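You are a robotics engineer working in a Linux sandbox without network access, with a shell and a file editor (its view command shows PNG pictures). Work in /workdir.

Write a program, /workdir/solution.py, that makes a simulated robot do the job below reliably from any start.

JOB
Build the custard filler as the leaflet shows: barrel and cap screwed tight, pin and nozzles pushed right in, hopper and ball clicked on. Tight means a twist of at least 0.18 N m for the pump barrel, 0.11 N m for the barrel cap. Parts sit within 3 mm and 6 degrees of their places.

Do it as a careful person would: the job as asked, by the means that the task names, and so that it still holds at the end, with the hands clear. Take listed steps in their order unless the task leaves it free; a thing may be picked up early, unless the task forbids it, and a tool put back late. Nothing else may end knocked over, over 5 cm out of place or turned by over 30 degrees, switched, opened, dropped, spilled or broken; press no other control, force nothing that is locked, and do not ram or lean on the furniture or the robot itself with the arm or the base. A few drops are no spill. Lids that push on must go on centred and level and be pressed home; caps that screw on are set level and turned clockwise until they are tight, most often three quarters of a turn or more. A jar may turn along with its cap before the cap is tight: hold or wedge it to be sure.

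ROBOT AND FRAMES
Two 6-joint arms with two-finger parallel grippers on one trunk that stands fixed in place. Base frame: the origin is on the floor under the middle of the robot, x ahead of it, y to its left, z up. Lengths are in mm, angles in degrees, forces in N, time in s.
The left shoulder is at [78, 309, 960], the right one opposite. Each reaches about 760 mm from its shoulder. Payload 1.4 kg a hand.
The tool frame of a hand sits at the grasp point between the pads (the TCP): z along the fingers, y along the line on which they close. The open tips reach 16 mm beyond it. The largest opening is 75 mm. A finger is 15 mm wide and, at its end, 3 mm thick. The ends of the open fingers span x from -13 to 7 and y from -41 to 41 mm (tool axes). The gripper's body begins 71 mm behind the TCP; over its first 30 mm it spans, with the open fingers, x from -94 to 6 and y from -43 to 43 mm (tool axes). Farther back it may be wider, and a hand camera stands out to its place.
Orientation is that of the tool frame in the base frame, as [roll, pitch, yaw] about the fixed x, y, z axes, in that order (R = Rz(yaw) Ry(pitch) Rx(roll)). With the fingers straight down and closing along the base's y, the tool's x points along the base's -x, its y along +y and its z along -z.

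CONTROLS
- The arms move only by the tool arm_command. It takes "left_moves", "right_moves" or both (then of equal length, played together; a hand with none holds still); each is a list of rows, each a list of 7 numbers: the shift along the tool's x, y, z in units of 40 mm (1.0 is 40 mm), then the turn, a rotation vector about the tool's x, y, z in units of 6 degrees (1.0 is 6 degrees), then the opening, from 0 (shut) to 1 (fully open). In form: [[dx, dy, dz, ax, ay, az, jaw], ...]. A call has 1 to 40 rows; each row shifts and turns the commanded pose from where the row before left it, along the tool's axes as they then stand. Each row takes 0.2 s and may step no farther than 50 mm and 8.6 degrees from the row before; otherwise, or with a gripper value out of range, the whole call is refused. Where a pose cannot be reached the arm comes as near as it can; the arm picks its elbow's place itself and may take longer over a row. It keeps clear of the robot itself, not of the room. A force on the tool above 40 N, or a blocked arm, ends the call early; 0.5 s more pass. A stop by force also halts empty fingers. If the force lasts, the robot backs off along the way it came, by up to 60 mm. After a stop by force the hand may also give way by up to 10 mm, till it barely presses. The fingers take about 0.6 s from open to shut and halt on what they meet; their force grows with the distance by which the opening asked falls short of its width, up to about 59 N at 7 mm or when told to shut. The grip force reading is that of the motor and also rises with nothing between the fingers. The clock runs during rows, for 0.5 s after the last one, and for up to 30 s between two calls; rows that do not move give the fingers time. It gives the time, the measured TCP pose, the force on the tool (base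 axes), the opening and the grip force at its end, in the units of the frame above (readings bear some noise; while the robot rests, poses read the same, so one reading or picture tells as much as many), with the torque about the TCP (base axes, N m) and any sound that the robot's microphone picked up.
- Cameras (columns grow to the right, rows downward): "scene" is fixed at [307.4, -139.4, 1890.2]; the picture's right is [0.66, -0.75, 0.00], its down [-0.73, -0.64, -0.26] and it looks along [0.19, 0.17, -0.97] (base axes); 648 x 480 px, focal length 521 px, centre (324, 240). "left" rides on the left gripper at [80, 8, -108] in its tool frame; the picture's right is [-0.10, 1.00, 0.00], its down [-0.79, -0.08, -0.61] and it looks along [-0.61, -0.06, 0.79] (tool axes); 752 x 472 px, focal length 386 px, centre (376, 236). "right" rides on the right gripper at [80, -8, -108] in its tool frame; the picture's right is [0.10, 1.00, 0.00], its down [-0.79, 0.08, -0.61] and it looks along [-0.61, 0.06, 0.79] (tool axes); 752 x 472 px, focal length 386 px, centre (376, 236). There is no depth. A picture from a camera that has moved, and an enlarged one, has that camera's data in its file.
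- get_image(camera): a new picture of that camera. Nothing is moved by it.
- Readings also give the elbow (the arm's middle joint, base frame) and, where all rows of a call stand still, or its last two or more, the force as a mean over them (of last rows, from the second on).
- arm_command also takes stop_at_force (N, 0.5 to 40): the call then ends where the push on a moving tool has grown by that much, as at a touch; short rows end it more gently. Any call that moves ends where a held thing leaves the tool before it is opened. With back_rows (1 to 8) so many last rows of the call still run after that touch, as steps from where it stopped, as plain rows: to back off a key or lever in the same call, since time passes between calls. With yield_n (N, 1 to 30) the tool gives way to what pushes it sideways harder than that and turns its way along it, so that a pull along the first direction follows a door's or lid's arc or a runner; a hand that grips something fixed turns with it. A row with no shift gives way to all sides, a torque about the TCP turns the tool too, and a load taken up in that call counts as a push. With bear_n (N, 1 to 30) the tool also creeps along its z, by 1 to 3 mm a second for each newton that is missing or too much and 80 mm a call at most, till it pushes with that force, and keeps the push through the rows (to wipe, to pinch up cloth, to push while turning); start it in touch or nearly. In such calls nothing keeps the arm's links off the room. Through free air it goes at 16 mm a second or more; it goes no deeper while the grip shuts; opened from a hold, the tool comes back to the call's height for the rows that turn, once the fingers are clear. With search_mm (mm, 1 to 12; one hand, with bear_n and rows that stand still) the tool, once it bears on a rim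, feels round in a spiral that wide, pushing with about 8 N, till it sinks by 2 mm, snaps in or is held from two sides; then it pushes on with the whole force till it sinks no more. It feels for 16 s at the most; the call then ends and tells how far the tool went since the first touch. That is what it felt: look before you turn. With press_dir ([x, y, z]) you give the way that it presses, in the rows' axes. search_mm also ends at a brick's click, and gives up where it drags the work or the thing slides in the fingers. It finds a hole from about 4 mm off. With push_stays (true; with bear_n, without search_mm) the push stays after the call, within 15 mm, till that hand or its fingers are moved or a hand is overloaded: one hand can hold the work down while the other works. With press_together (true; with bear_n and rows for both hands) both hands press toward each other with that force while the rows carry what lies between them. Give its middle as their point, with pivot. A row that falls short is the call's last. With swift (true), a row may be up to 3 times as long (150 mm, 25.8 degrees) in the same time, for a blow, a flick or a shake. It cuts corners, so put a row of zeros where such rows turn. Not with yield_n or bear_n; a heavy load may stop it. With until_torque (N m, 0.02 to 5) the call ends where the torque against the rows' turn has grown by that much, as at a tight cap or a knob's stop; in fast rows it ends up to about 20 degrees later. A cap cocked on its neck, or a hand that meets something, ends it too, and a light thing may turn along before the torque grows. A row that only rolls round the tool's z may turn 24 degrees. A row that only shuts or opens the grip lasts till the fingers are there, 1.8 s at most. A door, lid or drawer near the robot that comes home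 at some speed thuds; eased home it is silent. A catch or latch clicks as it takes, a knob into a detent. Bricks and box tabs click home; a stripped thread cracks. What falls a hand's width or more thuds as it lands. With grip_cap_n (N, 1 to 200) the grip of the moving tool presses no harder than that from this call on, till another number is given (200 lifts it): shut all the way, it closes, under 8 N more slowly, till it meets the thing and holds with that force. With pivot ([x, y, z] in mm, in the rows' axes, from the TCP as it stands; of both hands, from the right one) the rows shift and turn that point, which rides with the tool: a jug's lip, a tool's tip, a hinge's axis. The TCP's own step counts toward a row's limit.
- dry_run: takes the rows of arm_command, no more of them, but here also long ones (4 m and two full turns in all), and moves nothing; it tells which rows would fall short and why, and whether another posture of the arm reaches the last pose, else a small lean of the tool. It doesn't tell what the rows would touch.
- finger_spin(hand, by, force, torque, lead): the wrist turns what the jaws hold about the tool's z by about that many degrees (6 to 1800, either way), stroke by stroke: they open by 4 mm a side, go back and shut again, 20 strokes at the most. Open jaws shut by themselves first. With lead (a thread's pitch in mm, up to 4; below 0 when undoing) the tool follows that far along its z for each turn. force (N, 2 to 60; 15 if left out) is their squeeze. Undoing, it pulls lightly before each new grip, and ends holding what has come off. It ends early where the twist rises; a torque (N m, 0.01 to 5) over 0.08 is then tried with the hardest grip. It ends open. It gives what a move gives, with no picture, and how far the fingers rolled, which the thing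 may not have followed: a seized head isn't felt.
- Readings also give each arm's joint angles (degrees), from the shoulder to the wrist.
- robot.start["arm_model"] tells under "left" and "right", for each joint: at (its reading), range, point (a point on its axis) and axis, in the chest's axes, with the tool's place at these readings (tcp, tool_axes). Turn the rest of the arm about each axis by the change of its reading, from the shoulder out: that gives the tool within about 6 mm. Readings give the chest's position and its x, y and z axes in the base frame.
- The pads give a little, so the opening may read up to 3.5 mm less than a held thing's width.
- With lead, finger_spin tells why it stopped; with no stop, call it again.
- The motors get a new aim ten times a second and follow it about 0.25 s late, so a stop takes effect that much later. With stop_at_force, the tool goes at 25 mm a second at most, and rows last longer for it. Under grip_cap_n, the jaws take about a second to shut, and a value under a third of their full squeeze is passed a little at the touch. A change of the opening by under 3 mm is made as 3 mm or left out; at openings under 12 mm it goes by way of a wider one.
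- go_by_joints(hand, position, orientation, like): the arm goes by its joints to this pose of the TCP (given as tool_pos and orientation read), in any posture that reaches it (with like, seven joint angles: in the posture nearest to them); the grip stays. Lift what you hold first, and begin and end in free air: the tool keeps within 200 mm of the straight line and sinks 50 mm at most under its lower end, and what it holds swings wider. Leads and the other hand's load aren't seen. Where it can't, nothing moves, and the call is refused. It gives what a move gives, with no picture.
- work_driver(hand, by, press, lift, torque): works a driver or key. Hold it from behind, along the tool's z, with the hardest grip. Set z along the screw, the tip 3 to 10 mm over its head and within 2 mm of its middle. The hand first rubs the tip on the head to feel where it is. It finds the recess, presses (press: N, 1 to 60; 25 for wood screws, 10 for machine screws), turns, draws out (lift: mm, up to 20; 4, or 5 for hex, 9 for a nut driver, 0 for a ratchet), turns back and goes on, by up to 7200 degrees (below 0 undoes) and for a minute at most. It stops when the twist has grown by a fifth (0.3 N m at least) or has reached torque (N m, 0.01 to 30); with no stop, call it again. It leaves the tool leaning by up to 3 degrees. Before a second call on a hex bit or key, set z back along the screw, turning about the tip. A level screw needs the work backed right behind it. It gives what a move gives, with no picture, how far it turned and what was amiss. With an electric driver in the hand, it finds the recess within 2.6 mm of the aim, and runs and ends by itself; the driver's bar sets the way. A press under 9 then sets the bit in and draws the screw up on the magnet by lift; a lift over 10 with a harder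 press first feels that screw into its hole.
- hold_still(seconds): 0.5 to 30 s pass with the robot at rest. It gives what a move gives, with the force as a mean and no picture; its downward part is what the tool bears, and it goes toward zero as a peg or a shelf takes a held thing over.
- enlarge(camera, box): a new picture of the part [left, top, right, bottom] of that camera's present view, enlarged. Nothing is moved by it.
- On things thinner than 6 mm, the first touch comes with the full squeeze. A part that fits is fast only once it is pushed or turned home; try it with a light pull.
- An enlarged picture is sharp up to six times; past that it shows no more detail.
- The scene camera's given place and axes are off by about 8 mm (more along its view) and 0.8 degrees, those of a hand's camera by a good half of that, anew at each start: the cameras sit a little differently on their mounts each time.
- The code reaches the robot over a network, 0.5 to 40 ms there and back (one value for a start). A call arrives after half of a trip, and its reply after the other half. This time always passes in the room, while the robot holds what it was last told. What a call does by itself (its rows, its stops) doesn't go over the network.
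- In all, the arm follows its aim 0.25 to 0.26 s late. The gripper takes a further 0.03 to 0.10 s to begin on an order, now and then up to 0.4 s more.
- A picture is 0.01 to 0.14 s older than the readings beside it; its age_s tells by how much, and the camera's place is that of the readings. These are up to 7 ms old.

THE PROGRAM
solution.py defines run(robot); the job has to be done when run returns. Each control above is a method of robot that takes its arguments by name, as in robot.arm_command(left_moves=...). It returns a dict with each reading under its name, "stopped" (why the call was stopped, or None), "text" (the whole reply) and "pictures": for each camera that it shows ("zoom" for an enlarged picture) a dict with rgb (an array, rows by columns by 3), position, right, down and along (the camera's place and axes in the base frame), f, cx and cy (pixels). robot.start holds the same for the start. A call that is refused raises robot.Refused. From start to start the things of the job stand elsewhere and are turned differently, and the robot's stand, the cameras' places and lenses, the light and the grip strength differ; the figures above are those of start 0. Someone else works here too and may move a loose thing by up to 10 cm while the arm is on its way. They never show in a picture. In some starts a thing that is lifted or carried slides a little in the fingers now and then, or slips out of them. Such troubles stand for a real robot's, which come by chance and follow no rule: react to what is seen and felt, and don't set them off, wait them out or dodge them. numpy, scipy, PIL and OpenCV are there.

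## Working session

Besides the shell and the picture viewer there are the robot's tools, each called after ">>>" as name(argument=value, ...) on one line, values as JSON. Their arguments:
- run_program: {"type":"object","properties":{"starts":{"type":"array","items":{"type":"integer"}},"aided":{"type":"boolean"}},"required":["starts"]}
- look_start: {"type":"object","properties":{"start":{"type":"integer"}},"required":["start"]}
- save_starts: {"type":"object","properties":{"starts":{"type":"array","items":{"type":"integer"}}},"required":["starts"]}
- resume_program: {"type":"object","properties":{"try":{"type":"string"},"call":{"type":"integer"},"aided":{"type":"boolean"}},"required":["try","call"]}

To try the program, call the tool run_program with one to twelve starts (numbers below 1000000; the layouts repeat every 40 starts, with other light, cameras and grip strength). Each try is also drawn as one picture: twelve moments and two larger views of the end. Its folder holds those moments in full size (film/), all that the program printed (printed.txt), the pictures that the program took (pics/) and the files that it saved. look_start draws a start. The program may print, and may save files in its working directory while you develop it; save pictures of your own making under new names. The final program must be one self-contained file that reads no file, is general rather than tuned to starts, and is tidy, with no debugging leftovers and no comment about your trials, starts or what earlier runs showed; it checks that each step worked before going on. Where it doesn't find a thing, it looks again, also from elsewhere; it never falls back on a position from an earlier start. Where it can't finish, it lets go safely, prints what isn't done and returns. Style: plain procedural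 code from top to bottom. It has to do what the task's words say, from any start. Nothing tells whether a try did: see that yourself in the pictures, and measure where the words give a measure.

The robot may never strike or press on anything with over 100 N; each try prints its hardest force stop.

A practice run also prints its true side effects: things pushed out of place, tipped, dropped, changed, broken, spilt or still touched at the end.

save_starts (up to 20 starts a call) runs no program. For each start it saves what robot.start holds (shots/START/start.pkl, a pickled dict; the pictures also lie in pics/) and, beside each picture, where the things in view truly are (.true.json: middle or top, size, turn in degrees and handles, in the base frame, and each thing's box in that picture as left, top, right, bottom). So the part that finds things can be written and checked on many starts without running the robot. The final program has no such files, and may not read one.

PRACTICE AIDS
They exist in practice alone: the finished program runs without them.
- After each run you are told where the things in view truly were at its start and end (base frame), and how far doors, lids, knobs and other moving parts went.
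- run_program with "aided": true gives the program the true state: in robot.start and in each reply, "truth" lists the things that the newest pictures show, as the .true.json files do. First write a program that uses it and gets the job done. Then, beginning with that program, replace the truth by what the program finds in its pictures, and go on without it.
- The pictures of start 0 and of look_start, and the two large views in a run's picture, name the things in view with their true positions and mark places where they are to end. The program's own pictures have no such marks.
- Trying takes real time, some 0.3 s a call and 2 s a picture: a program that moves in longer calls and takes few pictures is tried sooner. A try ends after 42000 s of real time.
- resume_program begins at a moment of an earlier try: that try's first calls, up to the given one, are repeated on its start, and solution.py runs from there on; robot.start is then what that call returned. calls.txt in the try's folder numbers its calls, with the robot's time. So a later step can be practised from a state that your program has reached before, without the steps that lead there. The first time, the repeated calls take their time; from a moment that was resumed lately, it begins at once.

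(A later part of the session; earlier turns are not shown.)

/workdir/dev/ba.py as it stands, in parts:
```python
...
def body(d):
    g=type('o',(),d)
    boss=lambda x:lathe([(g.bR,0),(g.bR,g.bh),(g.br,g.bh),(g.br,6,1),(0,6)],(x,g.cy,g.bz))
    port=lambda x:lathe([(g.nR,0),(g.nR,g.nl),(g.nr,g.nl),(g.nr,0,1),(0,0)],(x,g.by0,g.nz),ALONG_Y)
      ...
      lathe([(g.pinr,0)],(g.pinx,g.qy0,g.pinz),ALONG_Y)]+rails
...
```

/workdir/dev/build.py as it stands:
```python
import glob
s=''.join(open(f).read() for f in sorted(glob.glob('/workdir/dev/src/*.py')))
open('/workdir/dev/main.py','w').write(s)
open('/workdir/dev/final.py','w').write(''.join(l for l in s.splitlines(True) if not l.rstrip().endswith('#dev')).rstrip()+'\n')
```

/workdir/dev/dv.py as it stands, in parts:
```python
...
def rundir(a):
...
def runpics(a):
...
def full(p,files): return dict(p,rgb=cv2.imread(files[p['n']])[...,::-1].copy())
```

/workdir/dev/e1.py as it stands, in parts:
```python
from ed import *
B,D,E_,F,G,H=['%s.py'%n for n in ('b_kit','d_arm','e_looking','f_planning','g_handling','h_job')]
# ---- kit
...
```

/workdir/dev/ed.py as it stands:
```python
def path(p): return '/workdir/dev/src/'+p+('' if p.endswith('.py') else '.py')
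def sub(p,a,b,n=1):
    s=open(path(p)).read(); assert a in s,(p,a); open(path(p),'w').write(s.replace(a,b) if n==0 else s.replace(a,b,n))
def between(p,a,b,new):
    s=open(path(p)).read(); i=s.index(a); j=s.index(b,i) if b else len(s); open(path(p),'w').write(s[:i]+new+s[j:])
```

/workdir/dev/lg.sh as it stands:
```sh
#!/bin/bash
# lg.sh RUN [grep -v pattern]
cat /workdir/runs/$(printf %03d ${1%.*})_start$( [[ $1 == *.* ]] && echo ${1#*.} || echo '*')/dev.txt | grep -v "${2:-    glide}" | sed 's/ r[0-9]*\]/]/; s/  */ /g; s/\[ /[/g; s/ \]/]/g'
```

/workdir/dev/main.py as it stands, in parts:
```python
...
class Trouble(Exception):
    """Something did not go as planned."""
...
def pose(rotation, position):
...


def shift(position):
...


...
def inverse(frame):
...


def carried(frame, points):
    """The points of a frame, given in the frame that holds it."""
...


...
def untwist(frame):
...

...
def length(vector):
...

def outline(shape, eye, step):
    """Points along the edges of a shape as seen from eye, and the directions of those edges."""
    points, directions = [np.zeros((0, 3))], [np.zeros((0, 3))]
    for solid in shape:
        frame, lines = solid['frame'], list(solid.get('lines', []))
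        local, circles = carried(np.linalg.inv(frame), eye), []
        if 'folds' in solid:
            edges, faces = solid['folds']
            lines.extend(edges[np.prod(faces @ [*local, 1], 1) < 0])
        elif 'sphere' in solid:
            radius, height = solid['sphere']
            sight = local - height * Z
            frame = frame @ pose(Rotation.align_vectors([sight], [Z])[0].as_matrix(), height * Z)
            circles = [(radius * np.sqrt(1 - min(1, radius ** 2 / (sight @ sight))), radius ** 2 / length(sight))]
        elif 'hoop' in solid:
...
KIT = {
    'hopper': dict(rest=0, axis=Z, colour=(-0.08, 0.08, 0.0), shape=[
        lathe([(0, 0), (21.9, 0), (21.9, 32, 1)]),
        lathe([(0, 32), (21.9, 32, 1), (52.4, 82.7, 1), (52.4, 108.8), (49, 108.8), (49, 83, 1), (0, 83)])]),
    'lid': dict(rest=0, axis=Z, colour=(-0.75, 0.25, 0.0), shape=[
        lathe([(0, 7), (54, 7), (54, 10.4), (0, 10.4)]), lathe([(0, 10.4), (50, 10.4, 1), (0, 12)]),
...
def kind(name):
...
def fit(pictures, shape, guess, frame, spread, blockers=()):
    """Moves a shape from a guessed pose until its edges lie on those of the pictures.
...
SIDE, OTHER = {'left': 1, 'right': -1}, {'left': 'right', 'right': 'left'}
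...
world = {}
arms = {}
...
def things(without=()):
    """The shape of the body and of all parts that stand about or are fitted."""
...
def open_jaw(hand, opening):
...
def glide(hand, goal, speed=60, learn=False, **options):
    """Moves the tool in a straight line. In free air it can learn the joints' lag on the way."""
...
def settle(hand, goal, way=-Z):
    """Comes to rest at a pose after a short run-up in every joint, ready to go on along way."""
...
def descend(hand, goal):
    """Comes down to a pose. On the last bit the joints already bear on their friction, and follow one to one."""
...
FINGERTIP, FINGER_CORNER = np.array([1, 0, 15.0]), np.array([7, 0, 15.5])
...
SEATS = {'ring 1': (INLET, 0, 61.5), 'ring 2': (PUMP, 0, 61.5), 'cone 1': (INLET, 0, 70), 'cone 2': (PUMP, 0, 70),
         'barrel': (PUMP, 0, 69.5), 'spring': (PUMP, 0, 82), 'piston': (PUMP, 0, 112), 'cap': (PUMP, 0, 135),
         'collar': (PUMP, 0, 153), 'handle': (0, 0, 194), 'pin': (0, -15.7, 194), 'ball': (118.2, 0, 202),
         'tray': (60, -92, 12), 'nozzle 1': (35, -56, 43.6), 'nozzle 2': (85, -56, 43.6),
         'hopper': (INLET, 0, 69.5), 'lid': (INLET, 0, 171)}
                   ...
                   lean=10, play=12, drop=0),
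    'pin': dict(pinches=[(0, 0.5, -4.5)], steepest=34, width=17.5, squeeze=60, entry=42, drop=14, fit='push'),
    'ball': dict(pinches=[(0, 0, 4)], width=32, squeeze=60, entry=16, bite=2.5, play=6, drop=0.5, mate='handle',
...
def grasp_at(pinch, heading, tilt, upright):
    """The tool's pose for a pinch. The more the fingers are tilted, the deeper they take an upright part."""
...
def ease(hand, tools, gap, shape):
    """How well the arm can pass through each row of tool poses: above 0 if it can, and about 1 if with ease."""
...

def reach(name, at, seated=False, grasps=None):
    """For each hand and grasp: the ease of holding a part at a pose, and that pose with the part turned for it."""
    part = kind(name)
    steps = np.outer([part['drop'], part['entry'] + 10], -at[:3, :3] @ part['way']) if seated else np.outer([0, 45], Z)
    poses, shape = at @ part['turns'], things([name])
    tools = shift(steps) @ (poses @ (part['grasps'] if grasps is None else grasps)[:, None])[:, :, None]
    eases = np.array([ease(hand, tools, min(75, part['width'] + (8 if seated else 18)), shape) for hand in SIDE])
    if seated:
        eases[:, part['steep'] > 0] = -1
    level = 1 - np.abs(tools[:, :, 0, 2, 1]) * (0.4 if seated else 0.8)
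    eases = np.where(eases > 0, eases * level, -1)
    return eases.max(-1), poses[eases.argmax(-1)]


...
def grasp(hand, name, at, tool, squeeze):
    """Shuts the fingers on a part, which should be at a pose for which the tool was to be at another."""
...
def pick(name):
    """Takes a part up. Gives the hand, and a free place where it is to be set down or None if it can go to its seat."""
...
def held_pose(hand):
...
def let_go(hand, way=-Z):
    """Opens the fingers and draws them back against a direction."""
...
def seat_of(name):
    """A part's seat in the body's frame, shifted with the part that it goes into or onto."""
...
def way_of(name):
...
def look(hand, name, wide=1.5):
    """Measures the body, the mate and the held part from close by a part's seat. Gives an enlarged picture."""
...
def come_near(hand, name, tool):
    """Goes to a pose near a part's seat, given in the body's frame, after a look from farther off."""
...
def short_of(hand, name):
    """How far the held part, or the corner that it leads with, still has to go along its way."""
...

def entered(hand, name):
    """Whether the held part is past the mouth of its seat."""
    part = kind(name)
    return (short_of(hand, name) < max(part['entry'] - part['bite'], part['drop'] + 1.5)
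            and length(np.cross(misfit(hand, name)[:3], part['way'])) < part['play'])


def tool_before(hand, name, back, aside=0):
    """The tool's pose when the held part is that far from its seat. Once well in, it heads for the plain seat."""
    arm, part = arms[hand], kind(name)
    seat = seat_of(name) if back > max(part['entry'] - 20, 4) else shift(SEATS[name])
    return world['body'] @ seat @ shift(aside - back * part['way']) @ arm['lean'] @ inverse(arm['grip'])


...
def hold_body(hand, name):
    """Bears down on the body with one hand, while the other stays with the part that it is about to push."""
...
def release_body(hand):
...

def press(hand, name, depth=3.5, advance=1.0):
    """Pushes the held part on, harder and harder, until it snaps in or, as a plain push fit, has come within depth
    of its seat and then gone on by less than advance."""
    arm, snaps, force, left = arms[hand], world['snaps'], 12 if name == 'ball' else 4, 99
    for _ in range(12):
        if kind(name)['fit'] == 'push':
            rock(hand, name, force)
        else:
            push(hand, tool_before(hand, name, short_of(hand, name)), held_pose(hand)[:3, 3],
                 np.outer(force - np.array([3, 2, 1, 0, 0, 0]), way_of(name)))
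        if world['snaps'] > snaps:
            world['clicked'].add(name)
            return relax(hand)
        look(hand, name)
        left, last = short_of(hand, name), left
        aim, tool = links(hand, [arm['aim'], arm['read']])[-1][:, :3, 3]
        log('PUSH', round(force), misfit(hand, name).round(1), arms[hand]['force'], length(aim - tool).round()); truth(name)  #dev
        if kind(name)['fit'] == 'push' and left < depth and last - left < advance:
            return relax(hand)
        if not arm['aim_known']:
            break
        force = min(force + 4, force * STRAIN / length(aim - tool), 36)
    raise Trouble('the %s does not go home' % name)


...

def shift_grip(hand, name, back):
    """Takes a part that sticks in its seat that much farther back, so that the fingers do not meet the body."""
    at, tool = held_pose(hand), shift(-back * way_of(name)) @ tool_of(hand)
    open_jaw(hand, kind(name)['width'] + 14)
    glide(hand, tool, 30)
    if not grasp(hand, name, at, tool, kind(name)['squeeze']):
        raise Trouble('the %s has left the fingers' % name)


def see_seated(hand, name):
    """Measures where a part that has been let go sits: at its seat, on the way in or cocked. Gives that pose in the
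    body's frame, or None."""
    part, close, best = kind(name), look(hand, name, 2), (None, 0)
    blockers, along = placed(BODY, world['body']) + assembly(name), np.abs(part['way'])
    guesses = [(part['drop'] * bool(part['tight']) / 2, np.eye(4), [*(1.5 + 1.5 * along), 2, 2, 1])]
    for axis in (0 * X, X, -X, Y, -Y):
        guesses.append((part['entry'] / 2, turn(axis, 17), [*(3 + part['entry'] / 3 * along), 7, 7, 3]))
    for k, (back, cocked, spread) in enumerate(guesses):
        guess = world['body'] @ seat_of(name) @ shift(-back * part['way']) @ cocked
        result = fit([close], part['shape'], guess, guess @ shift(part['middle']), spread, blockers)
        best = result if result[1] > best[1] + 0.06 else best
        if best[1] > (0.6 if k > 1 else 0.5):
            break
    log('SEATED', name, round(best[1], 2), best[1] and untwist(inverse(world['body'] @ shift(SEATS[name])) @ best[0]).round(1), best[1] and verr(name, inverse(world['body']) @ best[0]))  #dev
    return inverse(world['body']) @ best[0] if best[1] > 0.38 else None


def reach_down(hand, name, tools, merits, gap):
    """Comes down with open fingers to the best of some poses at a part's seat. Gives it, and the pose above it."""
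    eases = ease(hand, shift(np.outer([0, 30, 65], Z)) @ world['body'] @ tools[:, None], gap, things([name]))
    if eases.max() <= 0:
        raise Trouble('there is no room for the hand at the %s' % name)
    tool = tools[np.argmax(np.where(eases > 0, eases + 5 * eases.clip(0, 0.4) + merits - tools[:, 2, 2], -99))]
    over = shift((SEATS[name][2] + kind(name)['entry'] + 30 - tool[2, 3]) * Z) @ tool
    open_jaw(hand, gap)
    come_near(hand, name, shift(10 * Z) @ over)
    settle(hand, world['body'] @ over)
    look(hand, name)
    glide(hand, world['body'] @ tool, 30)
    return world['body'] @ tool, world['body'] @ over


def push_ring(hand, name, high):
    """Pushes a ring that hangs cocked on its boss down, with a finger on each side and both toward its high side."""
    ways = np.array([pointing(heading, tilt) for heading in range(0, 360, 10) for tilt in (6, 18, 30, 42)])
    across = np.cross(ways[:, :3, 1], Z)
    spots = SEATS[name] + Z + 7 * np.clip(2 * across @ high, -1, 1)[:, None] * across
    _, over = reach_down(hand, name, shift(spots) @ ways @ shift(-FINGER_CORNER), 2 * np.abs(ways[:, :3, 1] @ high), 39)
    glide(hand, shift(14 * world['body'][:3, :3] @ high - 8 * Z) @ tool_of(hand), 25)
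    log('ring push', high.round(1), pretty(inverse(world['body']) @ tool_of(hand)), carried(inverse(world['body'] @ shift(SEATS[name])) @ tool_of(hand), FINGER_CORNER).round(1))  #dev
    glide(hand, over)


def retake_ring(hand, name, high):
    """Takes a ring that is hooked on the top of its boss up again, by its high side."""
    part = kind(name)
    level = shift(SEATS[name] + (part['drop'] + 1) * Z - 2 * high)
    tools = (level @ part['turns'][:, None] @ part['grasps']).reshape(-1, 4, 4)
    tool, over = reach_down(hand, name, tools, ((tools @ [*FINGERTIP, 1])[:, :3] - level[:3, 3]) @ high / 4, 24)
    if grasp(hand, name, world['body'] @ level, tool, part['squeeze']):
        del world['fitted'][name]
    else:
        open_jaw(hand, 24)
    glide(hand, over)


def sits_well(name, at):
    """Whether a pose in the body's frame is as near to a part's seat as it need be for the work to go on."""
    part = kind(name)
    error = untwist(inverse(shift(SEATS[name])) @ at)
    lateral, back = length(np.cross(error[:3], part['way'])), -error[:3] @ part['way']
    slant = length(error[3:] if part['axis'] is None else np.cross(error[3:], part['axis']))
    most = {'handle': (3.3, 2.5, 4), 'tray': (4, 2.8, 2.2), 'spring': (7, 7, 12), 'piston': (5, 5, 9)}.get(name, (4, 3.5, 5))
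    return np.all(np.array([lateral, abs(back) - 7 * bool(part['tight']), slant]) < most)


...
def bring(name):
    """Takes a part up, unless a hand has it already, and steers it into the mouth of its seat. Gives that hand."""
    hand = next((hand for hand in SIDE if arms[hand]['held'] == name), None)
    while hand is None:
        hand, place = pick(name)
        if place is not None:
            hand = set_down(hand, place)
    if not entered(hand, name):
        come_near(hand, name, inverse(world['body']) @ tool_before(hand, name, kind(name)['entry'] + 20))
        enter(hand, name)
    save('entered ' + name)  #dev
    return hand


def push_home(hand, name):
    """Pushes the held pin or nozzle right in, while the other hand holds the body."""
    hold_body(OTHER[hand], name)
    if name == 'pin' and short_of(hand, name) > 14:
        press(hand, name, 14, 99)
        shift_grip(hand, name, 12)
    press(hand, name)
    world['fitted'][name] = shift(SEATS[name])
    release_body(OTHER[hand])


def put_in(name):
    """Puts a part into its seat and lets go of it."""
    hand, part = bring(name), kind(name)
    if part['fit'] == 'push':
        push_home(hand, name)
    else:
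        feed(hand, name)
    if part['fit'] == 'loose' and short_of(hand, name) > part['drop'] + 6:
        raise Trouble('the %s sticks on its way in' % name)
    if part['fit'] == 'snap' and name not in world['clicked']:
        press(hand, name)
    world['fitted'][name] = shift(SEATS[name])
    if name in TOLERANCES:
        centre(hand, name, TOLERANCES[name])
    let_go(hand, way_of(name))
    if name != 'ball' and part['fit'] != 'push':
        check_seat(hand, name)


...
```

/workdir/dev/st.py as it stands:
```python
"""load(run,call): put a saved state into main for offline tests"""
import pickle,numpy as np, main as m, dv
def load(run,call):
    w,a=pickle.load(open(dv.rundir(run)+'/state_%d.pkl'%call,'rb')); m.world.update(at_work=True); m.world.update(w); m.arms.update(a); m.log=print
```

```bash
cd /workdir/dev; python3 - <<'E'
from ed import *
sub('f_planning',"'pin': dict(pinches=[(0, 0.5, -4.5)]","'pin': dict(pinches=[(0, 2.2, -4.5)]")
sub('f_planning',"""    if seated:
        eases[:, part['steep'] > 0] = -1
""","""    if seated:
        eases[:, part['steep'] > 0] = -1
        eases[[part['fit'] == 'push' and hand != pushing_hand() for hand in SIDE]] = -1
""")
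sub('f_planning',"def reach(",'''def pushing_hand():
    """The hand on the pump's side. It pushes the pin and the nozzles in, and leaves the free plate to the other."""
    return max(SIDE, key=lambda hand: SIDE[hand] * world['body'][1, 0])


def reach(''')
between('g_handling',"def shift_grip(","def see_seated(","")
between('g_handling',"def reach_down(","def push_ring(",'''def reach_down(hand, name, tools, merits, gap):
    """Comes down with open fingers to the best of some poses at a part's seat. Gives that pose."""
    eases = ease(hand, shift(np.outer([0, 40], Z)) @ world['body'] @ tools[:, None], gap, things([name]))
    if eases.max() <= 0:
        raise Trouble('there is no room for the hand at the %s' % name)
    tool = tools[np.argmax(np.where(eases > 0, eases + 5 * eases.clip(0, 0.4) + merits, -99))]
    open_jaw(hand, gap)
    come_near(hand, name, shift(42 * Z) @ tool)
    settle(hand, world['body'] @ shift(30 * Z) @ tool)
    look(hand, name)
    descend(hand, world['body'] @ tool)
    return world['body'] @ tool


''')
sub('g_handling',"    _, over = reach_down(hand, name, shift(spots) @ ways @ shift(-FINGER_CORNER), 2 * np.abs(ways[:, :3, 1] @ high), 39)\n",
"    tool = reach_down(hand, name, shift(spots) @ ways @ shift(-FINGER_CORNER), 2 * np.abs(ways[:, :3, 1] @ high) - ways[:, 2, 2], 39)\n")
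sub('g_handling',"""FINGER_CORNER).round(1))  #dev
    glide(hand, over)""","""FINGER_CORNER).round(1))  #dev
    glide(hand, shift(35 * Z) @ tool)""")
between('g_handling',"    tool, over = reach_down(hand, name, tools, ((tools","def sits_well(",'''    tool = reach_down(hand, name, tools, ((tools @ [*FINGERTIP, 1])[:, :3] - level[:3, 3]) @ high / 4 - tools[:, 2, 2], 24)
    if grasp(hand, name, world['body'] @ level, tool, part['squeeze']):
        del world['fitted'][name]
    else:
        open_jaw(hand, 24)
    glide(hand, shift(20 * Z) @ tool)


def take_in_hole(hand, name):
    """Takes a pin or nozzle that sticks in its hole far back, so that the fingers will not meet the body."""
    part = kind(name)
    at = shift(SEATS[name] + (carried(inverse(world['body']), world['loose'][name][:3, 3]) - SEATS[name]) * Y)
    holds = np.array([grasp_at((0, -10.5, -9), 90, tilt, False) for tilt in range(10, part['steepest'] + 1, 4)])
    tools = (at @ part['turns'][:, None] @ holds).reshape(-1, 4, 4)
    tool = reach_down(hand, name, tools, tools[:, 1, 2] - np.abs(tools[:, 2, 1]), part['width'] + 18)
    if not grasp(hand, name, world['body'] @ at, tool, part['squeeze']):
        open_jaw(hand, part['width'] + 18)
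        raise Trouble('the %s cannot be taken in its hole' % name)
    del world['loose'][name]


''')
between('g_handling',"def entered(","def tool_before(",'''def inside(name, at, lead=0):
    """Whether a part at a pose is past the mouth of its seat. A corner that it leads with may be farther in."""
    part, error = kind(name), untwist(inverse(world['body'] @ seat_of(name)) @ at)[:3]
    return (lead - error @ part['way'] < max(part['entry'] - part['bite'], part['drop'] + 1.5)
            and length(np.cross(error, part['way'])) < part['play'])


def entered(hand, name):
    return inside(name, held_pose(hand), arms[hand]['lean'][:3, 3] @ kind(name)['way'])


''')
sub('g_handling',"""    while hand is None:
        hand, place = pick(name)""","""    if hand is None and kind(name)['fit'] == 'push' and name in world['loose'] and inside(name, world['loose'][name]):
        hand = pushing_hand()
        take_in_hole(hand, name)
    while hand is None:
        hand, place = pick(name)""")
between('g_handling',"def push_home(","def put_in(",'''def push_home(hand, name):
    """Pushes the held pin or nozzle right in, while the other hand holds the body.

    Fingers that hold it too far ahead for that take it anew when it is most of the way in.
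    """
    ahead = carried(inverse(arms[hand]['grip']), FINGERTIP)[1] > -5.5
    if not ahead or short_of(hand, name) > 14:
        hold_body(OTHER[hand], name)
        press(hand, name, *((14, 99) if ahead else (3.5, 1)))
        release_body(OTHER[hand])
    if ahead:
        world['loose'][name] = held_pose(hand)
        let_go(hand, way_of(name))
        take_in_hole(hand, name)
        push_home(hand, name)


''')
sub('g_handling',"    if name != 'ball' and part['fit'] != 'push':\n","    if name != 'ball':\n")
sub('g_handling',"def press(hand, name, depth=3.5, advance=1.0):","def press(hand, name, depth=0, advance=0):")
sub('g_handling',"'piston': (5, 5, 9)}.get(name, (4, 3.5, 5))","'piston': (5, 5, 9)}.get(name, (4, 2.8, 7) if part['fit'] == 'push' else (4, 3.5, 5))")
E
python3 build.py; ./lg.sh 65.14 "    glide\|fit body" | awk '/STATE collar/{f=1} f' | cut -c1-190 | head -8;  ./lg.sh 65.14 "    glide\|fit body" | awk '/STATE ready/{f=1} /STATE ring 2/{f=0} f' | cut -c1-150 | head -90
```

```text
[895 1112s] STATE collar
[895 1112s] grasp handle right tilt 46 3.29 True
[899 1119s] fit handle [899] q 0.74 d [-0.1 -0.9 -3.5 0. -0.1 0.3]
[899 1119s] fit other [899] q 0.54 d [0. 0.2 -0.1 -0. -0. 0.]
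[899 1119s] fit other [899] q 0.10 d [-0.1 0.1 -0.1 0. -0. 0.]
[903 1123s] fit handle [903] q 0.59 d [16.9 11.4 5.8 -0.6 -0.1 -0.5]
[903 1123s] fit other [903] q 0.09 d [-0.1 0.2 0.4 -0. -0. 0.]
[903 1123s] fit other [903] q 0.11 d [0. 0.5 -1.2 0. -0. 0.]
[88 153s] STATE ready
[88 153s] grasp ring 1 left tilt 34 3.23 True
[92 161s] fit ring [92] q 0.64 d [-5.6 3.3 -0.5 0.7 0.1 0.]
[96 164s] fit ring [96] q 0.67 d [-0.3 -0.8 -0.8 0.5 0.3 0.]
[98 166s] pick miss [0.4 0.1 0.6 0. -0.1 0.1]
[100 170s] gap 4.6 for 6 [0.4 0.3 0.5 0. -0.1 0.1]
[103 172s] fit ring [103] q 0.29 d [0. 0. 0. -0. 0. -0.]
[103 172s] fit ring [103] q 0.75 d [-0.5 0.4 -0.3 -0.3 0.3 0.2]
[103 172s] pinch ring 1 [0.4 -0.3 -1.1]
[107 178s] fit ring [107] q 0.45 d [0. 0. -0. -0. -0. -0.]
[107 178s] fit ring [107] q 0.73 d [-0. 0.4 0. -0.1 -0. 0.1]
[107 178s] look ring 1 [-12.8 -43.5 65.9 -0.2 0.1 -0.4] verr [-0.3 0.9 0.6]
[113 183s] fit ring [113] q 0.49 d [-0. 0. -0. -0. -0. -0.]
[113 183s] fit ring [113] q 0.74 d [-0. 0.4 -0. -0.1 -0. 0.1]
[113 183s] look ring 1 [-1.3 1.8 33. 4.2 7.3 0.3] verr [-0. 1.1 0.6]
[118 187s] fit ring [118] q 0.49 d [0. -0. -0. -0. -0. 0.]
[118 187s] fit ring [118] q 0.74 d [0. 0.4 0. -0. -0. 0.1]
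[118 187s] look ring 1 [2.4 1.1 32.2 4.4 7. 0.2] verr [-0.4 0.4 -0.1]
[118 187s] trim [-0.55 -0.03] 11.7
[119 189s] trim [-1.32 -0.1] 11.9
[120 190s] trim [-0.38 -0.1] 12.4
[121 192s] dip 0.0 [0.8 -1.3 16.5 3.1 7.8 0.1]
[122 193s] wipe [-1.9 1.2 14. 3.8 6.5 -0.6]
[123 195s] straight [-0.3 0.3 13.8 0.3 0.5 0.]
[126 196s] fit ring [126] q 0.13 d [0. -0. 0. -0. -0. 0.]
[126 196s] fit ring [126] q 0.73 d [0.2 -0.3 0.1 -3.6 -0.1 2.4]
[126 196s] look ring 1 [-1. 0.4 12.6 1.5 4.7 -0.] verr [0.1 0.8 0.3]
[126 196s] STATE entered ring 1
[132 201s] look ring 1 
[132 201s] fit ring [132] q 0.20 d [1.7 0.4 2.6 4.3 0.7 0.]
[132 201s] fit ring [132] q 0.24 d [-0.7 -1.3 0.2 10.3 15.9 0.]
[132 201s] fit ring [132] q 0.22 d [-1.3 -1.1 -0.4 -4.6 12.4 0.]
[132 201s] fit ring [132] q 0.16 d [3.5 2.1 2.6 15. -4.5 0.]
[132 201s] fit ring [132] q 0.73 d [-0.4 -0.5 1. 5.8 2.6 -0.]
[132 201s] SEATED ring 1 0.73 [-0.3 -0.1 11.3 5.7 19.5 -0.9] verr [-0.1 1.1 -0.3]
[137 206s] look ring 1 
[137 206s] fit ring [137] q 0.20 d [0.2 -0.8 4.6 1.2 2.4 0.]
[137 206s] fit ring [137] q 0.71 d [1. -0.2 0.4 5.8 19.4 0.]
[137 206s] SEATED ring 1 0.71 [-0.1 0.2 11.2 5.8 19.4 0.] verr [0. 1.3 -0.4]
[142 212s] look ring 1 
[148 217s] look ring 1 
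[150 221s] ring push [-1. 0.3 -0.] [-84.2 4.2 90.3 -67.5 119.5 27.9] [-0.8 9.5 13.]
[154 223s] look ring 1 
[154 223s] fit ring [154] q 0.18 d [1.2 -1. 3.2 -3.9 0.1 0.]
[154 223s] fit ring [154] q 0.69 d [1.1 -0. 0.8 1. 19.8 0.]
[154 223s] SEATED ring 1 0.69 [-0. 0. 11.6 1. 19.8 0.] verr [0.1 0.5 0.1]
[159 227s] look ring 1 
[159 227s] fit ring [159] q 0.23 d [0.5 -0.8 5.5 4. 4.4 0.]
[159 227s] fit ring [159] q 0.55 d [3.2 3. -2.1 -0.1 18.9 0.]
[159 227s] SEATED ring 1 0.55 [2.1 3. 8.8 -0.1 18.9 0.] verr [2.2 3.6 -2.8]
[164 232s] look ring 1 
[164 232s] fit ring [164] q 0.34 d [0.8 0.8 6.1 -1. 6.1 -0.]
[164 232s] fit ring [164] q 0.35 d [0.8 0.5 -4.1 -0.5 6.8 0.]
[164 232s] fit ring [164] q 0.41 d [0.1 -2.6 3. -7.6 17.6 0.1]
[164 232s] fit ring [164] q 0.23 d [-7. 1.1 1.8 5.1 5.1 -0.2]
[164 232s] fit ring [164] q 0.73 d [-0.5 -0.2 1.4 1.1 2.9 -0.]
[164 232s] SEATED ring 1 0.73 [-0.2 -0.1 11.9 1.1 19.9 -0.2] verr [-0. 0.4 0.3]
[169 238s] look ring 1 
[169 238s] fit ring [169] q 0.31 d [-2.3 1.1 -5.3 5.5 0.3 -0.]
[169 238s] fit ring [169] q 0.36 d [-0.5 -1.3 2.7 2.4 17.1 0.]
[169 238s] fit ring [169] q 0.21 d [-3.4 -1.5 -2.8 -12.5 16.2 -0.]
[169 238s] fit ring [169] q 0.32 d [1.4 2.7 18.1 -13.1 -1.8 -0.]
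[169 238s] fit ring [169] q 0.61 d [-2.4 -1.4 1.5 0.9 2.8 0.]
[169 238s] SEATED ring 1 0.61 [-2. -1.3 12.5 0.9 19.8 -0.1] verr [-1.9 -0.8 0.9]
[174 245s] look ring 1 
[180 250s] look ring 1 
[182 254s] ring push [-1. 0. -0.] [-87.2 -5.7 86. -79.8 114.8 31.1] [-4.8 -0.4 8.5]
[183 255s] STOPPED stopped in row 3 (left hand): the held thing left the tool; the commanded pose is now the measured one
[186 256s] look ring 1 
[186 256s] fit ring [186] q 0.72 d [1. 0.7 0.2 0.1 0. 0.]
[186 256s] SEATED ring 1 0.72 [1. 0.7 0.2 0.1 0. 0.] verr [-0.3 1.2 -0.1]
[186 256s] TRUTH body [514.0, -51.0, 855.0] -89.0 0 [('seal ring', [-79, -1, 66], -59, 0)]
[186 256s] STATE ring 1
[186 256s] grasp ring 2 left tilt 50 2.41 True
[187 259s] RESYNC [0.1 -0.1 -0. 0.1 0.1 0.1]
[191 266s] fit ring [191] q 0.65 d [-7. 3.9 -0.1 1.1 0.5 -0.]
[195 270s] fit ring [195] q 0.62 d [0.1 -0.3 -0.5 0.5 0.3 -0.]
[197 272s] pick miss [1.7 1. -0.6 -0.2 0.2 0.2]
[199 275s] gap 4.6 for 6 [1.3 0.8 -0.8 -0.2 0.2 0.3]
[202 278s] fit ring [202] q 0.29 d [0. 0. 0. 0. 0. 0.]
[202 278s] fit ring [202] q 0.69 d [1.4 -0.7 -2.6 -1.3 -0.3 0.7]
[202 278s] pinch ring 2 [-0.5 1.4 -1.2]
[206 288s] fit ring [206] q 0.48 d [0. -0. 0. -0. 0. -0.]
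[206 288s] fit ring [206] q 0.68 d [0. -0.5 0. 0.2 -0.1 -0.3]
[206 288s] look ring 2 [-22.3 -42.7 62.8 -0.1 -0.5 -0.] verr [0.2 0.1 -0.5]
[212 293s] fit ring [212] q 0.56 d [0. 0. 0. 0. 0. 0.]
[212 293s] fit ring [212] q 0.67 d [-0. -0.4 0. 0.1 0. -0.1]
[212 293s] look ring 2 [-2.7 5.3 34.5 -2.1 -7.8 0.3] verr [0.4 0.5 0.2]
[217 297s] fit ring [217] q 0.56 d [0. 0. -0. -0. 0. 0.]
[217 297s] fit ring [217] q 0.68 d [-0. -0.5 -0. 0. -0. -0.1]
```

```bash
cd /workdir/dev; cat show.py | head -30; python3 show.py 65.14 2 0.9 899r 903r; ./lg.sh 65.14 "    glide\|fit body" | awk '/STATE cone 2/{f=1} /STATE set barrel/{f=0} f' | cut -c1-150 | head -60
```

```text
"""show.py RUN COLS SCALE n1 n2 ... : pictures with the fits drawn"""
from dv import *
import sys,glob,pickle,os
run=rundir(sys.argv[1])
F=pickle.load(open(run+'/fits.pkl','rb')); ims=[]
files=sorted(f for f in glob.glob(run+'/pics/*.png') if '/000_' not in f)
log=pickle.load(open(run+'/log.pkl','rb')); ns=[l[0] for l in log if l[1] in('get_image','enlarge')]
files={n:run+'/my/%d.png'%n for n in ns}
for a in sys.argv[4:]:
    n=int(a.rstrip('r')); im=cv2.imread(files[n]); last={}
    for pics,name,shape,guess,frame,spread,bl,at,q in F:
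        for p in pics:
            if p['n']==n and name!='other': last[name,tuple((at[:3,3]/25).round())]=(dict(p,rgb=im[...,::-1].copy()),shape,at,bl)
    if not a.endswith('r'):
        for p,shape,at,bl in last.values(): im=draw(p,[(shape,at)],bl,im)
    if im.shape[1]==752: im=im[::-1,::-1].copy()
    cv2.putText(im,str(n),(4,20),0,0.7,(0,255,255),2); ims.append(im)
mont(ims,int(sys.argv[2]),'/workdir/view/m.png',float(sys.argv[3]))
[352 442s] STATE cone 2
[352 442s] grasp barrel left tilt 54 1.34 True
[357 453s] fit barrel [357] q 0.57 d [-0. 1.3 0.2 0.1 -0.6 -0.]
[361 457s] fit barrel [361, 357] q 0.50 d [0.4 -1.1 0. -0.6 -0.6 -0.]
[363 459s] pick miss [1.3 0.4 0. -0. -0. -0.1]
[365 462s] gap 42.8 for 44 [1.9 -0. -0.4 0.1 0.2 -0.]
[368 465s] fit barrel [368] q 0.26 d [-0. -0. 0. -0. 0. -0.]
[368 465s] fit barrel [368] q 0.39 d [0.4 0. -0.4 -0.4 1.6 0.6]
[368 465s] fit barrel [368] q 0.44 d [1.1 0.1 -1.9 -0.3 -0.1 0.4]
[368 465s] fit barrel [368] q 0.44 d [1. 0. -1.9 -0.3 -0.1 0.5]
[368 465s] pinch barrel [0.2 0.7 -1.7]
[372 473s] fit barrel [372] q 0.41 d [0. -0. 0. -0. 0. 0.]
[372 473s] fit barrel [372] q 0.41 d [0.1 -0.3 0. -0.3 -0.2 0.4]
[372 473s] fit barrel [372] q 0.39 d [-3.6 -1.2 -6.4 -1.3 -8.5 0.8]
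[372 473s] fit barrel [372] q 0.41 d [-13.4 -0.4 3.4 -1.2 -8.5 1.2]
[372 473s] look barrel [-6.3 -49.4 53.1 -1.3 0.1 -1.2] verr [0.4 -0.5 0.2]
[378 479s] fit barrel [378] q 0.38 d [-0. -0. 0. -0. 0. -0.]
[378 479s] fit barrel [378] q 0.39 d [0.1 -0.4 -0.2 -0.2 0.2 0.3]
[378 479s] fit barrel [378] q 0.39 d [0.1 -0.4 -0.2 -0.4 0.2 0.2]
[378 479s] fit barrel [378] q 0.29 d [-20.7 -2.7 -5.4 -4.1 -13.6 2.3]
[378 479s] TROUBLE the barrel has left the fingers 
[378 479s] STATE trouble
[385 485s] fit barrel [385] q 0.41 d [0. 0. 0. -0. 0. -0.]
[385 485s] fit barrel [385] q 0.37 d [-2.6 -0.1 1. 0.1 4. -0.1]
[385 485s] fit barrel [385] q 0.37 d [-2.8 -0.2 1.2 -0. 4.3 -0.]
[385 485s] fit barrel [385] q 0.37 d [-2.7 -0.2 1.2 0. 4.3 -0.1]
[385 485s] look barrel [-4. -46.4 52.3 -0.8 0.1 0.2] verr [-0.4 0.3 0.4]
[391 490s] fit barrel [391] q 0.40 d [0. -0. -0. -0. 0. -0.]
[391 490s] fit barrel [391] q 0.42 d [0.1 -0.2 -0.3 -0.1 0.2 0.2]
[391 490s] fit barrel [391] q 0.42 d [0.1 -0.1 -0.3 -0.1 0.1 0.1]
[391 490s] fit barrel [391] q 0.38 d [-11.9 -1.9 -10.5 -2.5 -12.2 1.3]
[391 490s] look barrel [-2.4 0.5 18.7 0.2 0.7 -0.2] verr [-0.2 -0.5 -0.2]
[391 490s] trim [-2.25 -2.02] 6.2
[392 492s] trim [0.08 0.19] 5.6
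[393 494s] dip 0.0 [-0.6 -0.9 7.6 -0.5 0.8 -0.6]
[396 495s] fit barrel [396] q 0.40 d [0. -0. 0. -0. 0. -0.]
[396 495s] fit barrel [396] q 0.43 d [0. 0.1 -0.1 0.2 -0.4 -0.3]
[396 495s] fit barrel [396] q 0.43 d [0. 0.2 -0.1 0.3 -0.4 -0.3]
[396 495s] fit barrel [396] q 0.20 d [-21.3 0.3 -4.9 0.9 6.2 -1.]
[396 495s] look barrel [0.2 -0.6 9.3 -0.1 0.2 -0.7] verr [0. -0.3 0.4]
[402 500s] fit barrel [402] q 0.41 d [0. -0. 0. -0. 0. -0.]
[402 500s] fit barrel [402] q 0.41 d [0. -0.2 0.1 -0.1 0. 0.2]
[402 500s] fit barrel [402] q 0.41 d [0. -0.2 0.1 -0.2 0. 0.1]
[402 500s] fit barrel [402] q 0.38 d [-10.5 -2.2 -14.1 -2.7 -12.6 0.9]
[402 500s] look barrel [-1.4 -2.1 18.1 -0.4 0.7 -0.1] verr [-0.2 -0.7 0.2]
[407 504s] fit barrel [407] q 0.44 d [0. -0. 0. -0. 0. -0.]
[407 504s] fit barrel [407] q 0.44 d [-0. 0.1 0. 0. -0.1 -0.]
[407 504s] fit barrel [407] q 0.44 d [-0. -0. 0.1 -0.1 0. 0.1]
[407 504s] fit barrel [407] q 0.27 d [-20.6 -2.7 -1.8 -5.2 -12.6 3.1]
[407 504s] look barrel [0.9 -1.9 22.4 -0. 0.1 -0.] verr [-0.3 -0.7 0.5]
[407 504s] trim [-3.55 2.12] 9.9
[408 506s] trim [2.47 0.15] 11.6
[409 508s] trim [-0.18 0.11] 7.9
[410 510s] dip 0.0 [-1.4 -1.6 5.1 -0.3 1. 0.4]
[413 511s] fit barrel [413] q 0.33 d [0. -0. 0. -0. 0. -0.]
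[413 511s] fit barrel [413] q 0.42 d [-0.1 -0. 0. 0.3 -1.2 -0.4]
[413 511s] fit barrel [413] q 0.35 d [1.4 0.5 -3.6 0.8 -5.4 -0.6]
[413 511s] fit barrel [413] q 0.42 d [-0.1 -0.3 0.1 0. -1.1 -0.2]
[413 511s] look barrel [-0.1 0.3 6.6 0.7 0.1 0.4] verr [-0.3 -1. 0.7]
[413 511s] STATE entered barrel
```

View /workdir/view/m.png

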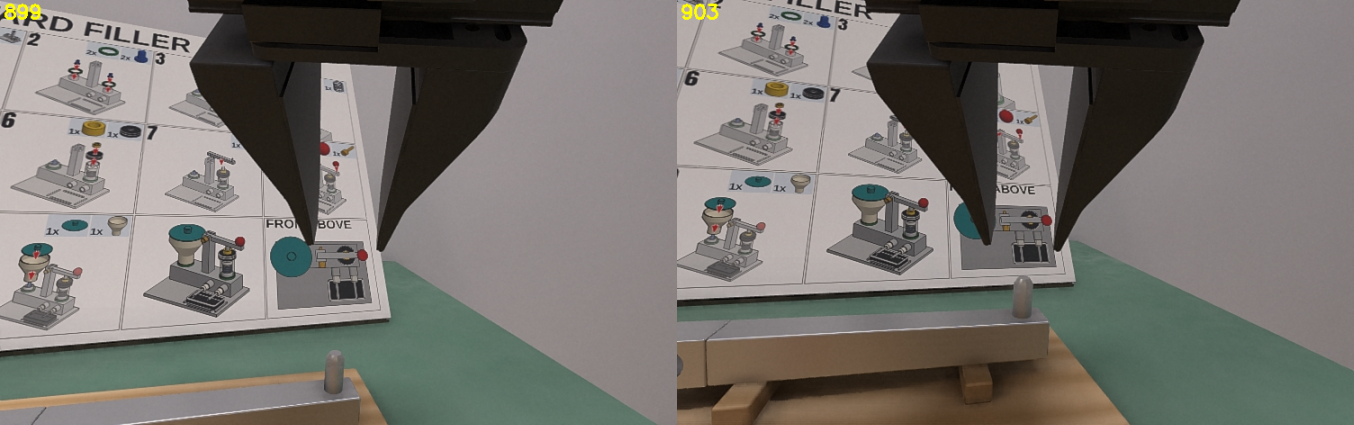

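```bash
cd /workdir/dev; python3 - <<'E'
from ed import *
sub('a_geometry',"""        local, circles = carried(np.linalg.inv(frame), eye), []
""","""        local, circles, step = carried(np.linalg.inv(frame), eye), [], spacing / solid.get('weight', 1)
""")
sub('a_geometry',"def outline(shape, eye, step):","def outline(shape, eye, spacing):")
E
python3 build.py; cat > t27.py <<'E'
import st, sys, pickle, glob, numpy as np, main as m, dv, cv2
from main import *
bar,*rest=KIT['handle']['shape']
for run in sys.argv[1:]:
    d=dv.rundir(run); F=pickle.load(open(d+'/fits.pkl','rb')); files=dv.runpics(run)
    for pics,name,shape,guess,frame,spread,bl,at,q in F:
        if name=='handle' and spread is not None and max(spread)>0:
            P=[dv.full(p,files) for p in pics]; out=''
            for w in (3,5):
                a,qq=fit(P,[bar]+[dict(s,weight=w) for s in rest],guess,frame,spread,bl); out+=' | %.2f %s'%(qq,untwist(inverse(frame)@a@inverse(guess)@frame).round(1))
            print(run,[p['n'] for p in pics],spread[0],'%.2f'%q,untwist(inverse(frame)@at@inverse(guess)@frame).round(1),out)
E
python3 t27.py 65.14 65.18 | sed 's/  */ /g; s/\[ /[/g; s/ \]/]/g' | cut -c1-170 | head -50
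```

```text
65.14 [899] 5 0.74 [-0.1 -0.9 -3.5 0. -0.1 0.3] | 0.72 [1. -1.2 -4.2 -0. -0.1 0.2] | 0.71 [1.6 -1.3 -4.6 -0.1 -0.2 0.2]
65.14 [903] 5 0.59 [16.9 11.4 5.8 -0.6 -0.1 -0.5] | 0.73 [2.9 -0.8 -2.5 -0.3 -0.5 -0.1] | 0.71 [2.9 -0.8 -2.5 -0.3 -0.5 -0.1]
65.18 [946] 5 0.76 [-4.8 -3.7 3.4 -0.5 -0.3 -0.4] | 0.75 [-4.7 -3.7 3.4 -0.5 -0.3 -0.5] | 0.74 [-4.7 -3.6 3.3 -0.5 -0.3 -0.5]
65.18 [950] 5 0.71 [-1.9 0.2 0.7 -0.1 -1.1 -0.6] | 0.69 [-1.6 0.4 0.5 -0.1 -1. -0.5] | 0.69 [-1.3 0.6 0.3 -0. -1. -0.3]
65.18 [957] 1 0.76 [-0.8 0.2 0.4 0.6 -0. -0.3] | 0.75 [-0.9 0.1 0.6 0.5 0. -0.3] | 0.74 [-1. 0.1 0.7 0.5 0.1 -0.3]
65.18 [961] 1 0.73 [-1.1 -0.3 1.7 -0.7 0.4 -0.5] | 0.72 [-1.1 -0.3 1.7 -0.7 0.4 -0.5] | 0.71 [-1.1 -0.2 1.7 -0.6 0.2 -0.5]
65.18 [967] 1 0.76 [0.6 -0.1 -0.6 0.3 -0.7 0.] | 0.74 [0.7 -0.1 -0.8 0.4 -0.7 0.1] | 0.73 [0.7 -0.1 -0.8 0.4 -0.6 0.1]
65.18 [972] 1 0.76 [0. -0.1 -0.1 0. 0. -0.1] | 0.74 [0.1 -0.1 -0.2 0.1 0.1 -0.] | 0.73 [0.1 -0.1 -0.2 0.1 0.1 -0.]
65.18 [977] 1 0.77 [0. -0.1 -0.1 0.1 -0. -0.1] | 0.75 [0.1 -0.1 -0.2 0.1 0. -0.] | 0.73 [0.1 -0.1 -0.2 0.2 0. -0.]
65.18 [982] 1 0.78 [0. -0.1 -0. 0. 0. -0.1] | 0.76 [0. -0.1 -0.1 0.1 0.1 -0.] | 0.74 [0.1 -0.1 -0.2 0.1 0.1 0.]
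65.18 [988] 1 0.71 [-0.3 -0.1 0.6 0.1 1.3 -0.2] | 0.68 [-0.1 -0.1 0.2 0.6 1.4 0.1] | 0.66 [-0. -0.1 0.1 0.7 1.4 0.1]
65.18 [992] 1 0.72 [0.2 0.1 -0.4 -0.2 -0.6 -0.1] | 0.71 [0.3 0. -0.6 -0.1 -0.5 -0.1] | 0.70 [0.3 0. -0.7 -0.1 -0.5 -0.1]
65.18 [998] 1.5 0.77 [-0.4 0.2 -0.8 0.6 0.4 0.4] | 0.77 [-0.4 0.2 -0.8 0.6 0.4 0.4] | 0.77 [-0.4 0.2 -0.8 0.6 0.4 0.4]
```

```bash
cd /workdir/dev; ./lg.sh 65.18 | awk '/STATE set barrel/{f=1} /STATE barrel/{f=0} f' | grep "stroke\|SEATED\|TROUBLE\|STOP" | sed 's/\[\([0-9]*\) [0-9]*s\] stroke \([0-9.]*\) \([0-9]*\) twist \([-0-9.]*\).*/\2\/\3:\4/; s/.*SEATED barrel [0-9.]* \[[-0-9.]* [-0-9.]* \([-0-9.]*\).*verr \[[-0-9.]* [-0-9.]* \([-0-9.]*\)\]/(z\1 e\2)/' | sed 's/\(\.[0-9][0-9]\)[0-9]*\//\1\//' | tr '\n' ' '; echo; ./lg.sh 65.18 | grep "stroke" | sed -n '3,5p;20,22p' | cut -c1-170; for r in 65.14 65.15 65.16; do echo "== $r"; ./lg.sh $r | grep "stroke\|STATE set\|crack" | sed 's/\[\([0-9]*\) [0-9]*s\] stroke \([0-9.]*\) \([0-9]*\) twist \([-0-9.]*\).*/\2\/\3:\4/; s/.*STATE set/\n/' | sed 's/\(\.[0-9][0-9]\)[0-9]*\//\1\//' | tr '\n' ' '; echo; done; ./lg.sh 65.18 | awk '/STATE set cap/{f=1} f' | grep "stroke" | sed 's/\[\([0-9]*\) [0-9]*s\] stroke \([0-9.]*\) \([0-9]*\) twist \([-0-9.]*\).*/\2\/\3:\4/'| sed 's/\(\.[0-9][0-9]\)[0-9]*\//\1\//' | tr '\n' ' '
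```

```text
(z6. e0.1) 13.5/15:0.04 (z5.2 e-0.7) 13.5/15:0.05 (z4.5 e-0.4) 13.5/15:0.06 (z4. e0.1) 13.5/15:0.06 (z3.2 e-0.7) 13.5/15:0.04 (z2.6 e-0.3) 13.5/15:0.09 (z2. e0.1) 13.5/15:0.06 (z1.2 e-0.7) 13.5/15:0.05 (z0.4 e-0.5) 13.5/15:0.22 (z-0.3 e-0.2) 23.29/4:0.27 (z0.5 e0.6) 25.79/4:0.21 (z0.7 e0.8) 13.5/15:0.16 (z-0.3 e-0.2) 28.29/4:0.23 (z0.5 e0.6) 30.79/4:0.23 (z0.7 e0.8) 32.3/4:0.28 (z1.2 e1.3) 32.3/4:0.28 (z0.8 e0.9) 32.3/4:0.30 (z0.8 e0.9) 32.3/4:0.20 (z1. e1.1) 13.5/15:0.14 (z-0.1 e0.) 32.3/4:0.31 (z0.7 e0.8) 32.3/4:0.15 (z0.6 e0.7) 13.5/15:0.23 (z-0.1 e0.) 32.3/4:0.28 (z1.1 e1.2) 32.3/4:0.34 (z0.8 e0.9) 32.3/4:0.30 (z0.8 e0.9) 32.3/4:0.25 (z0.7 e0.8) 32.3/4:0.33 (z0.6 e0.7) 32.3/4:0.28 (z1.2 e1.3) 32.3/4:0.25 (z0.8 e0.9) 32.3/4:0.27 [590 746s] TROUBLE the barrel does not screw tight  (z-0.2 e-0.1) (z-0.1 e0.) 23.29/4:0.25 (z0.8 e0.9) 25.79/4:0.34 (z1.1 e1.2) 25.79/4:0.32 (z0.8 e0.9) 
[316 423s] stroke 13.5 15 twist 0.06 [-1.4 -0.5 -0.6 0.2 -0.3 -0.2] [-1.3 -1.3 1.5] [-0.08 -0.09 0.05]
[326 437s] stroke 13.5 15 twist 0.06 [0.1 -0.5 -1.1 0.1 0.3 -0.3] [-1.3 -1.9 1.5] [-0.04 -0.03 0.05]
[336 451s] stroke 13.5 15 twist 0.04 [0.1 -0.2 -1.3 0.3 0.1 -0.2] [-3.8 -2.6 1.4] [-0.04 0.08 0.03]
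[486 638s] stroke 32.3 4 twist 0.31 [-3. 0.1 5. -0.1 -1.2 -0.6] [9.4 3.8 -1.3] [-0.01 0.37 0.3]
[496 647s] stroke 32.3 4 twist 0.15 [-4.2 -0.4 3.1 -0.1 -1.2 -0.5] [5.6 1.5 0.2] [0.07 0.17 0.14]
[506 662s] stroke 13.5 15 twist 0.23 [2.8 -1.6 3.5 0.1 0.3 -0.3] [-2.8 -3.1 0.7] [0.15 -0.07 0.22]
== 65.14
  barrel 13.5/14:0.05 13.5/14:0.09 13.5/14:0.10 13.5/14:0.09 13.5/14:0.06 13.5/14:0.06 13.5/14:0.05 13.5/14:0.03 13.5/14:0.05 23.29/4:0.07 13.5/14:0.25 23.29/4:0.61 23.29/4:0.43   cap 8.25/14:0.06 8.25/14:0.04 8.25/14:0.07 8.25/14:0.08 8.25/14:0.05 8.25/14:0.08 8.25/14:0.10 8.25/14:0.09 8.25/14:0.12 8.25/14:-0.05 17.35/4:0.44 17.35/4:0.41 
== 65.15
  barrel 13.5/16:0.03 13.5/16:0.04 13.5/16:0.04 13.5/16:0.08 13.5/16:0.05 13.5/16:0.01 13.5/16:0.03 13.5/16:-0.01 23.29/4:0.19 13.5/16:0.20 25.79/4:0.16 25.79/4:0.24 28.29/4:0.01 28.29/4:0.05 13.5/16:0.23 28.29/4:0.41 28.29/4:0.33   cap 8.25/15:0.09 8.25/15:0.08 8.25/15:0.05 8.25/15:0.01 8.25/15:0.04 8.25/15:0.08 8.25/15:0.07 17.35/4:0.06 8.25/15:0.05 17.35/4:0.18 19.85/4:0.33 19.85/4:0.37 
== 65.16
  barrel 23.29/4:0.10 13.5/14:0.09 13.5/14:0.05 13.5/14:0.08 13.5/14:0.04 13.5/14:0.10 13.5/14:0.08 13.5/14:0.02 13.5/14:0.06 13.5/14:0.07 23.29/4:0.50 23.29/4:0.45   cap 8.25/14:0.07 8.25/14:0.07 8.25/14:0.07 8.25/14:0.11 8.25/14:0.11 8.25/14:0.09 8.25/14:0.08 8.25/14:0.10 8.25/14:0.10 8.25/14:0.09 17.35/4:0.34 17.35/4:0.35 
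8.25/15:0.10 8.25/15:0.06 8.25/15:0.03 8.25/15:0.07 8.25/15:0.01 8.25/15:0.02 8.25/15:0.02 8.25/15:0.06 17.35/4:0.10 19.85/4:0.18 22.35/4:0.62 22.35/4:0.32 
```

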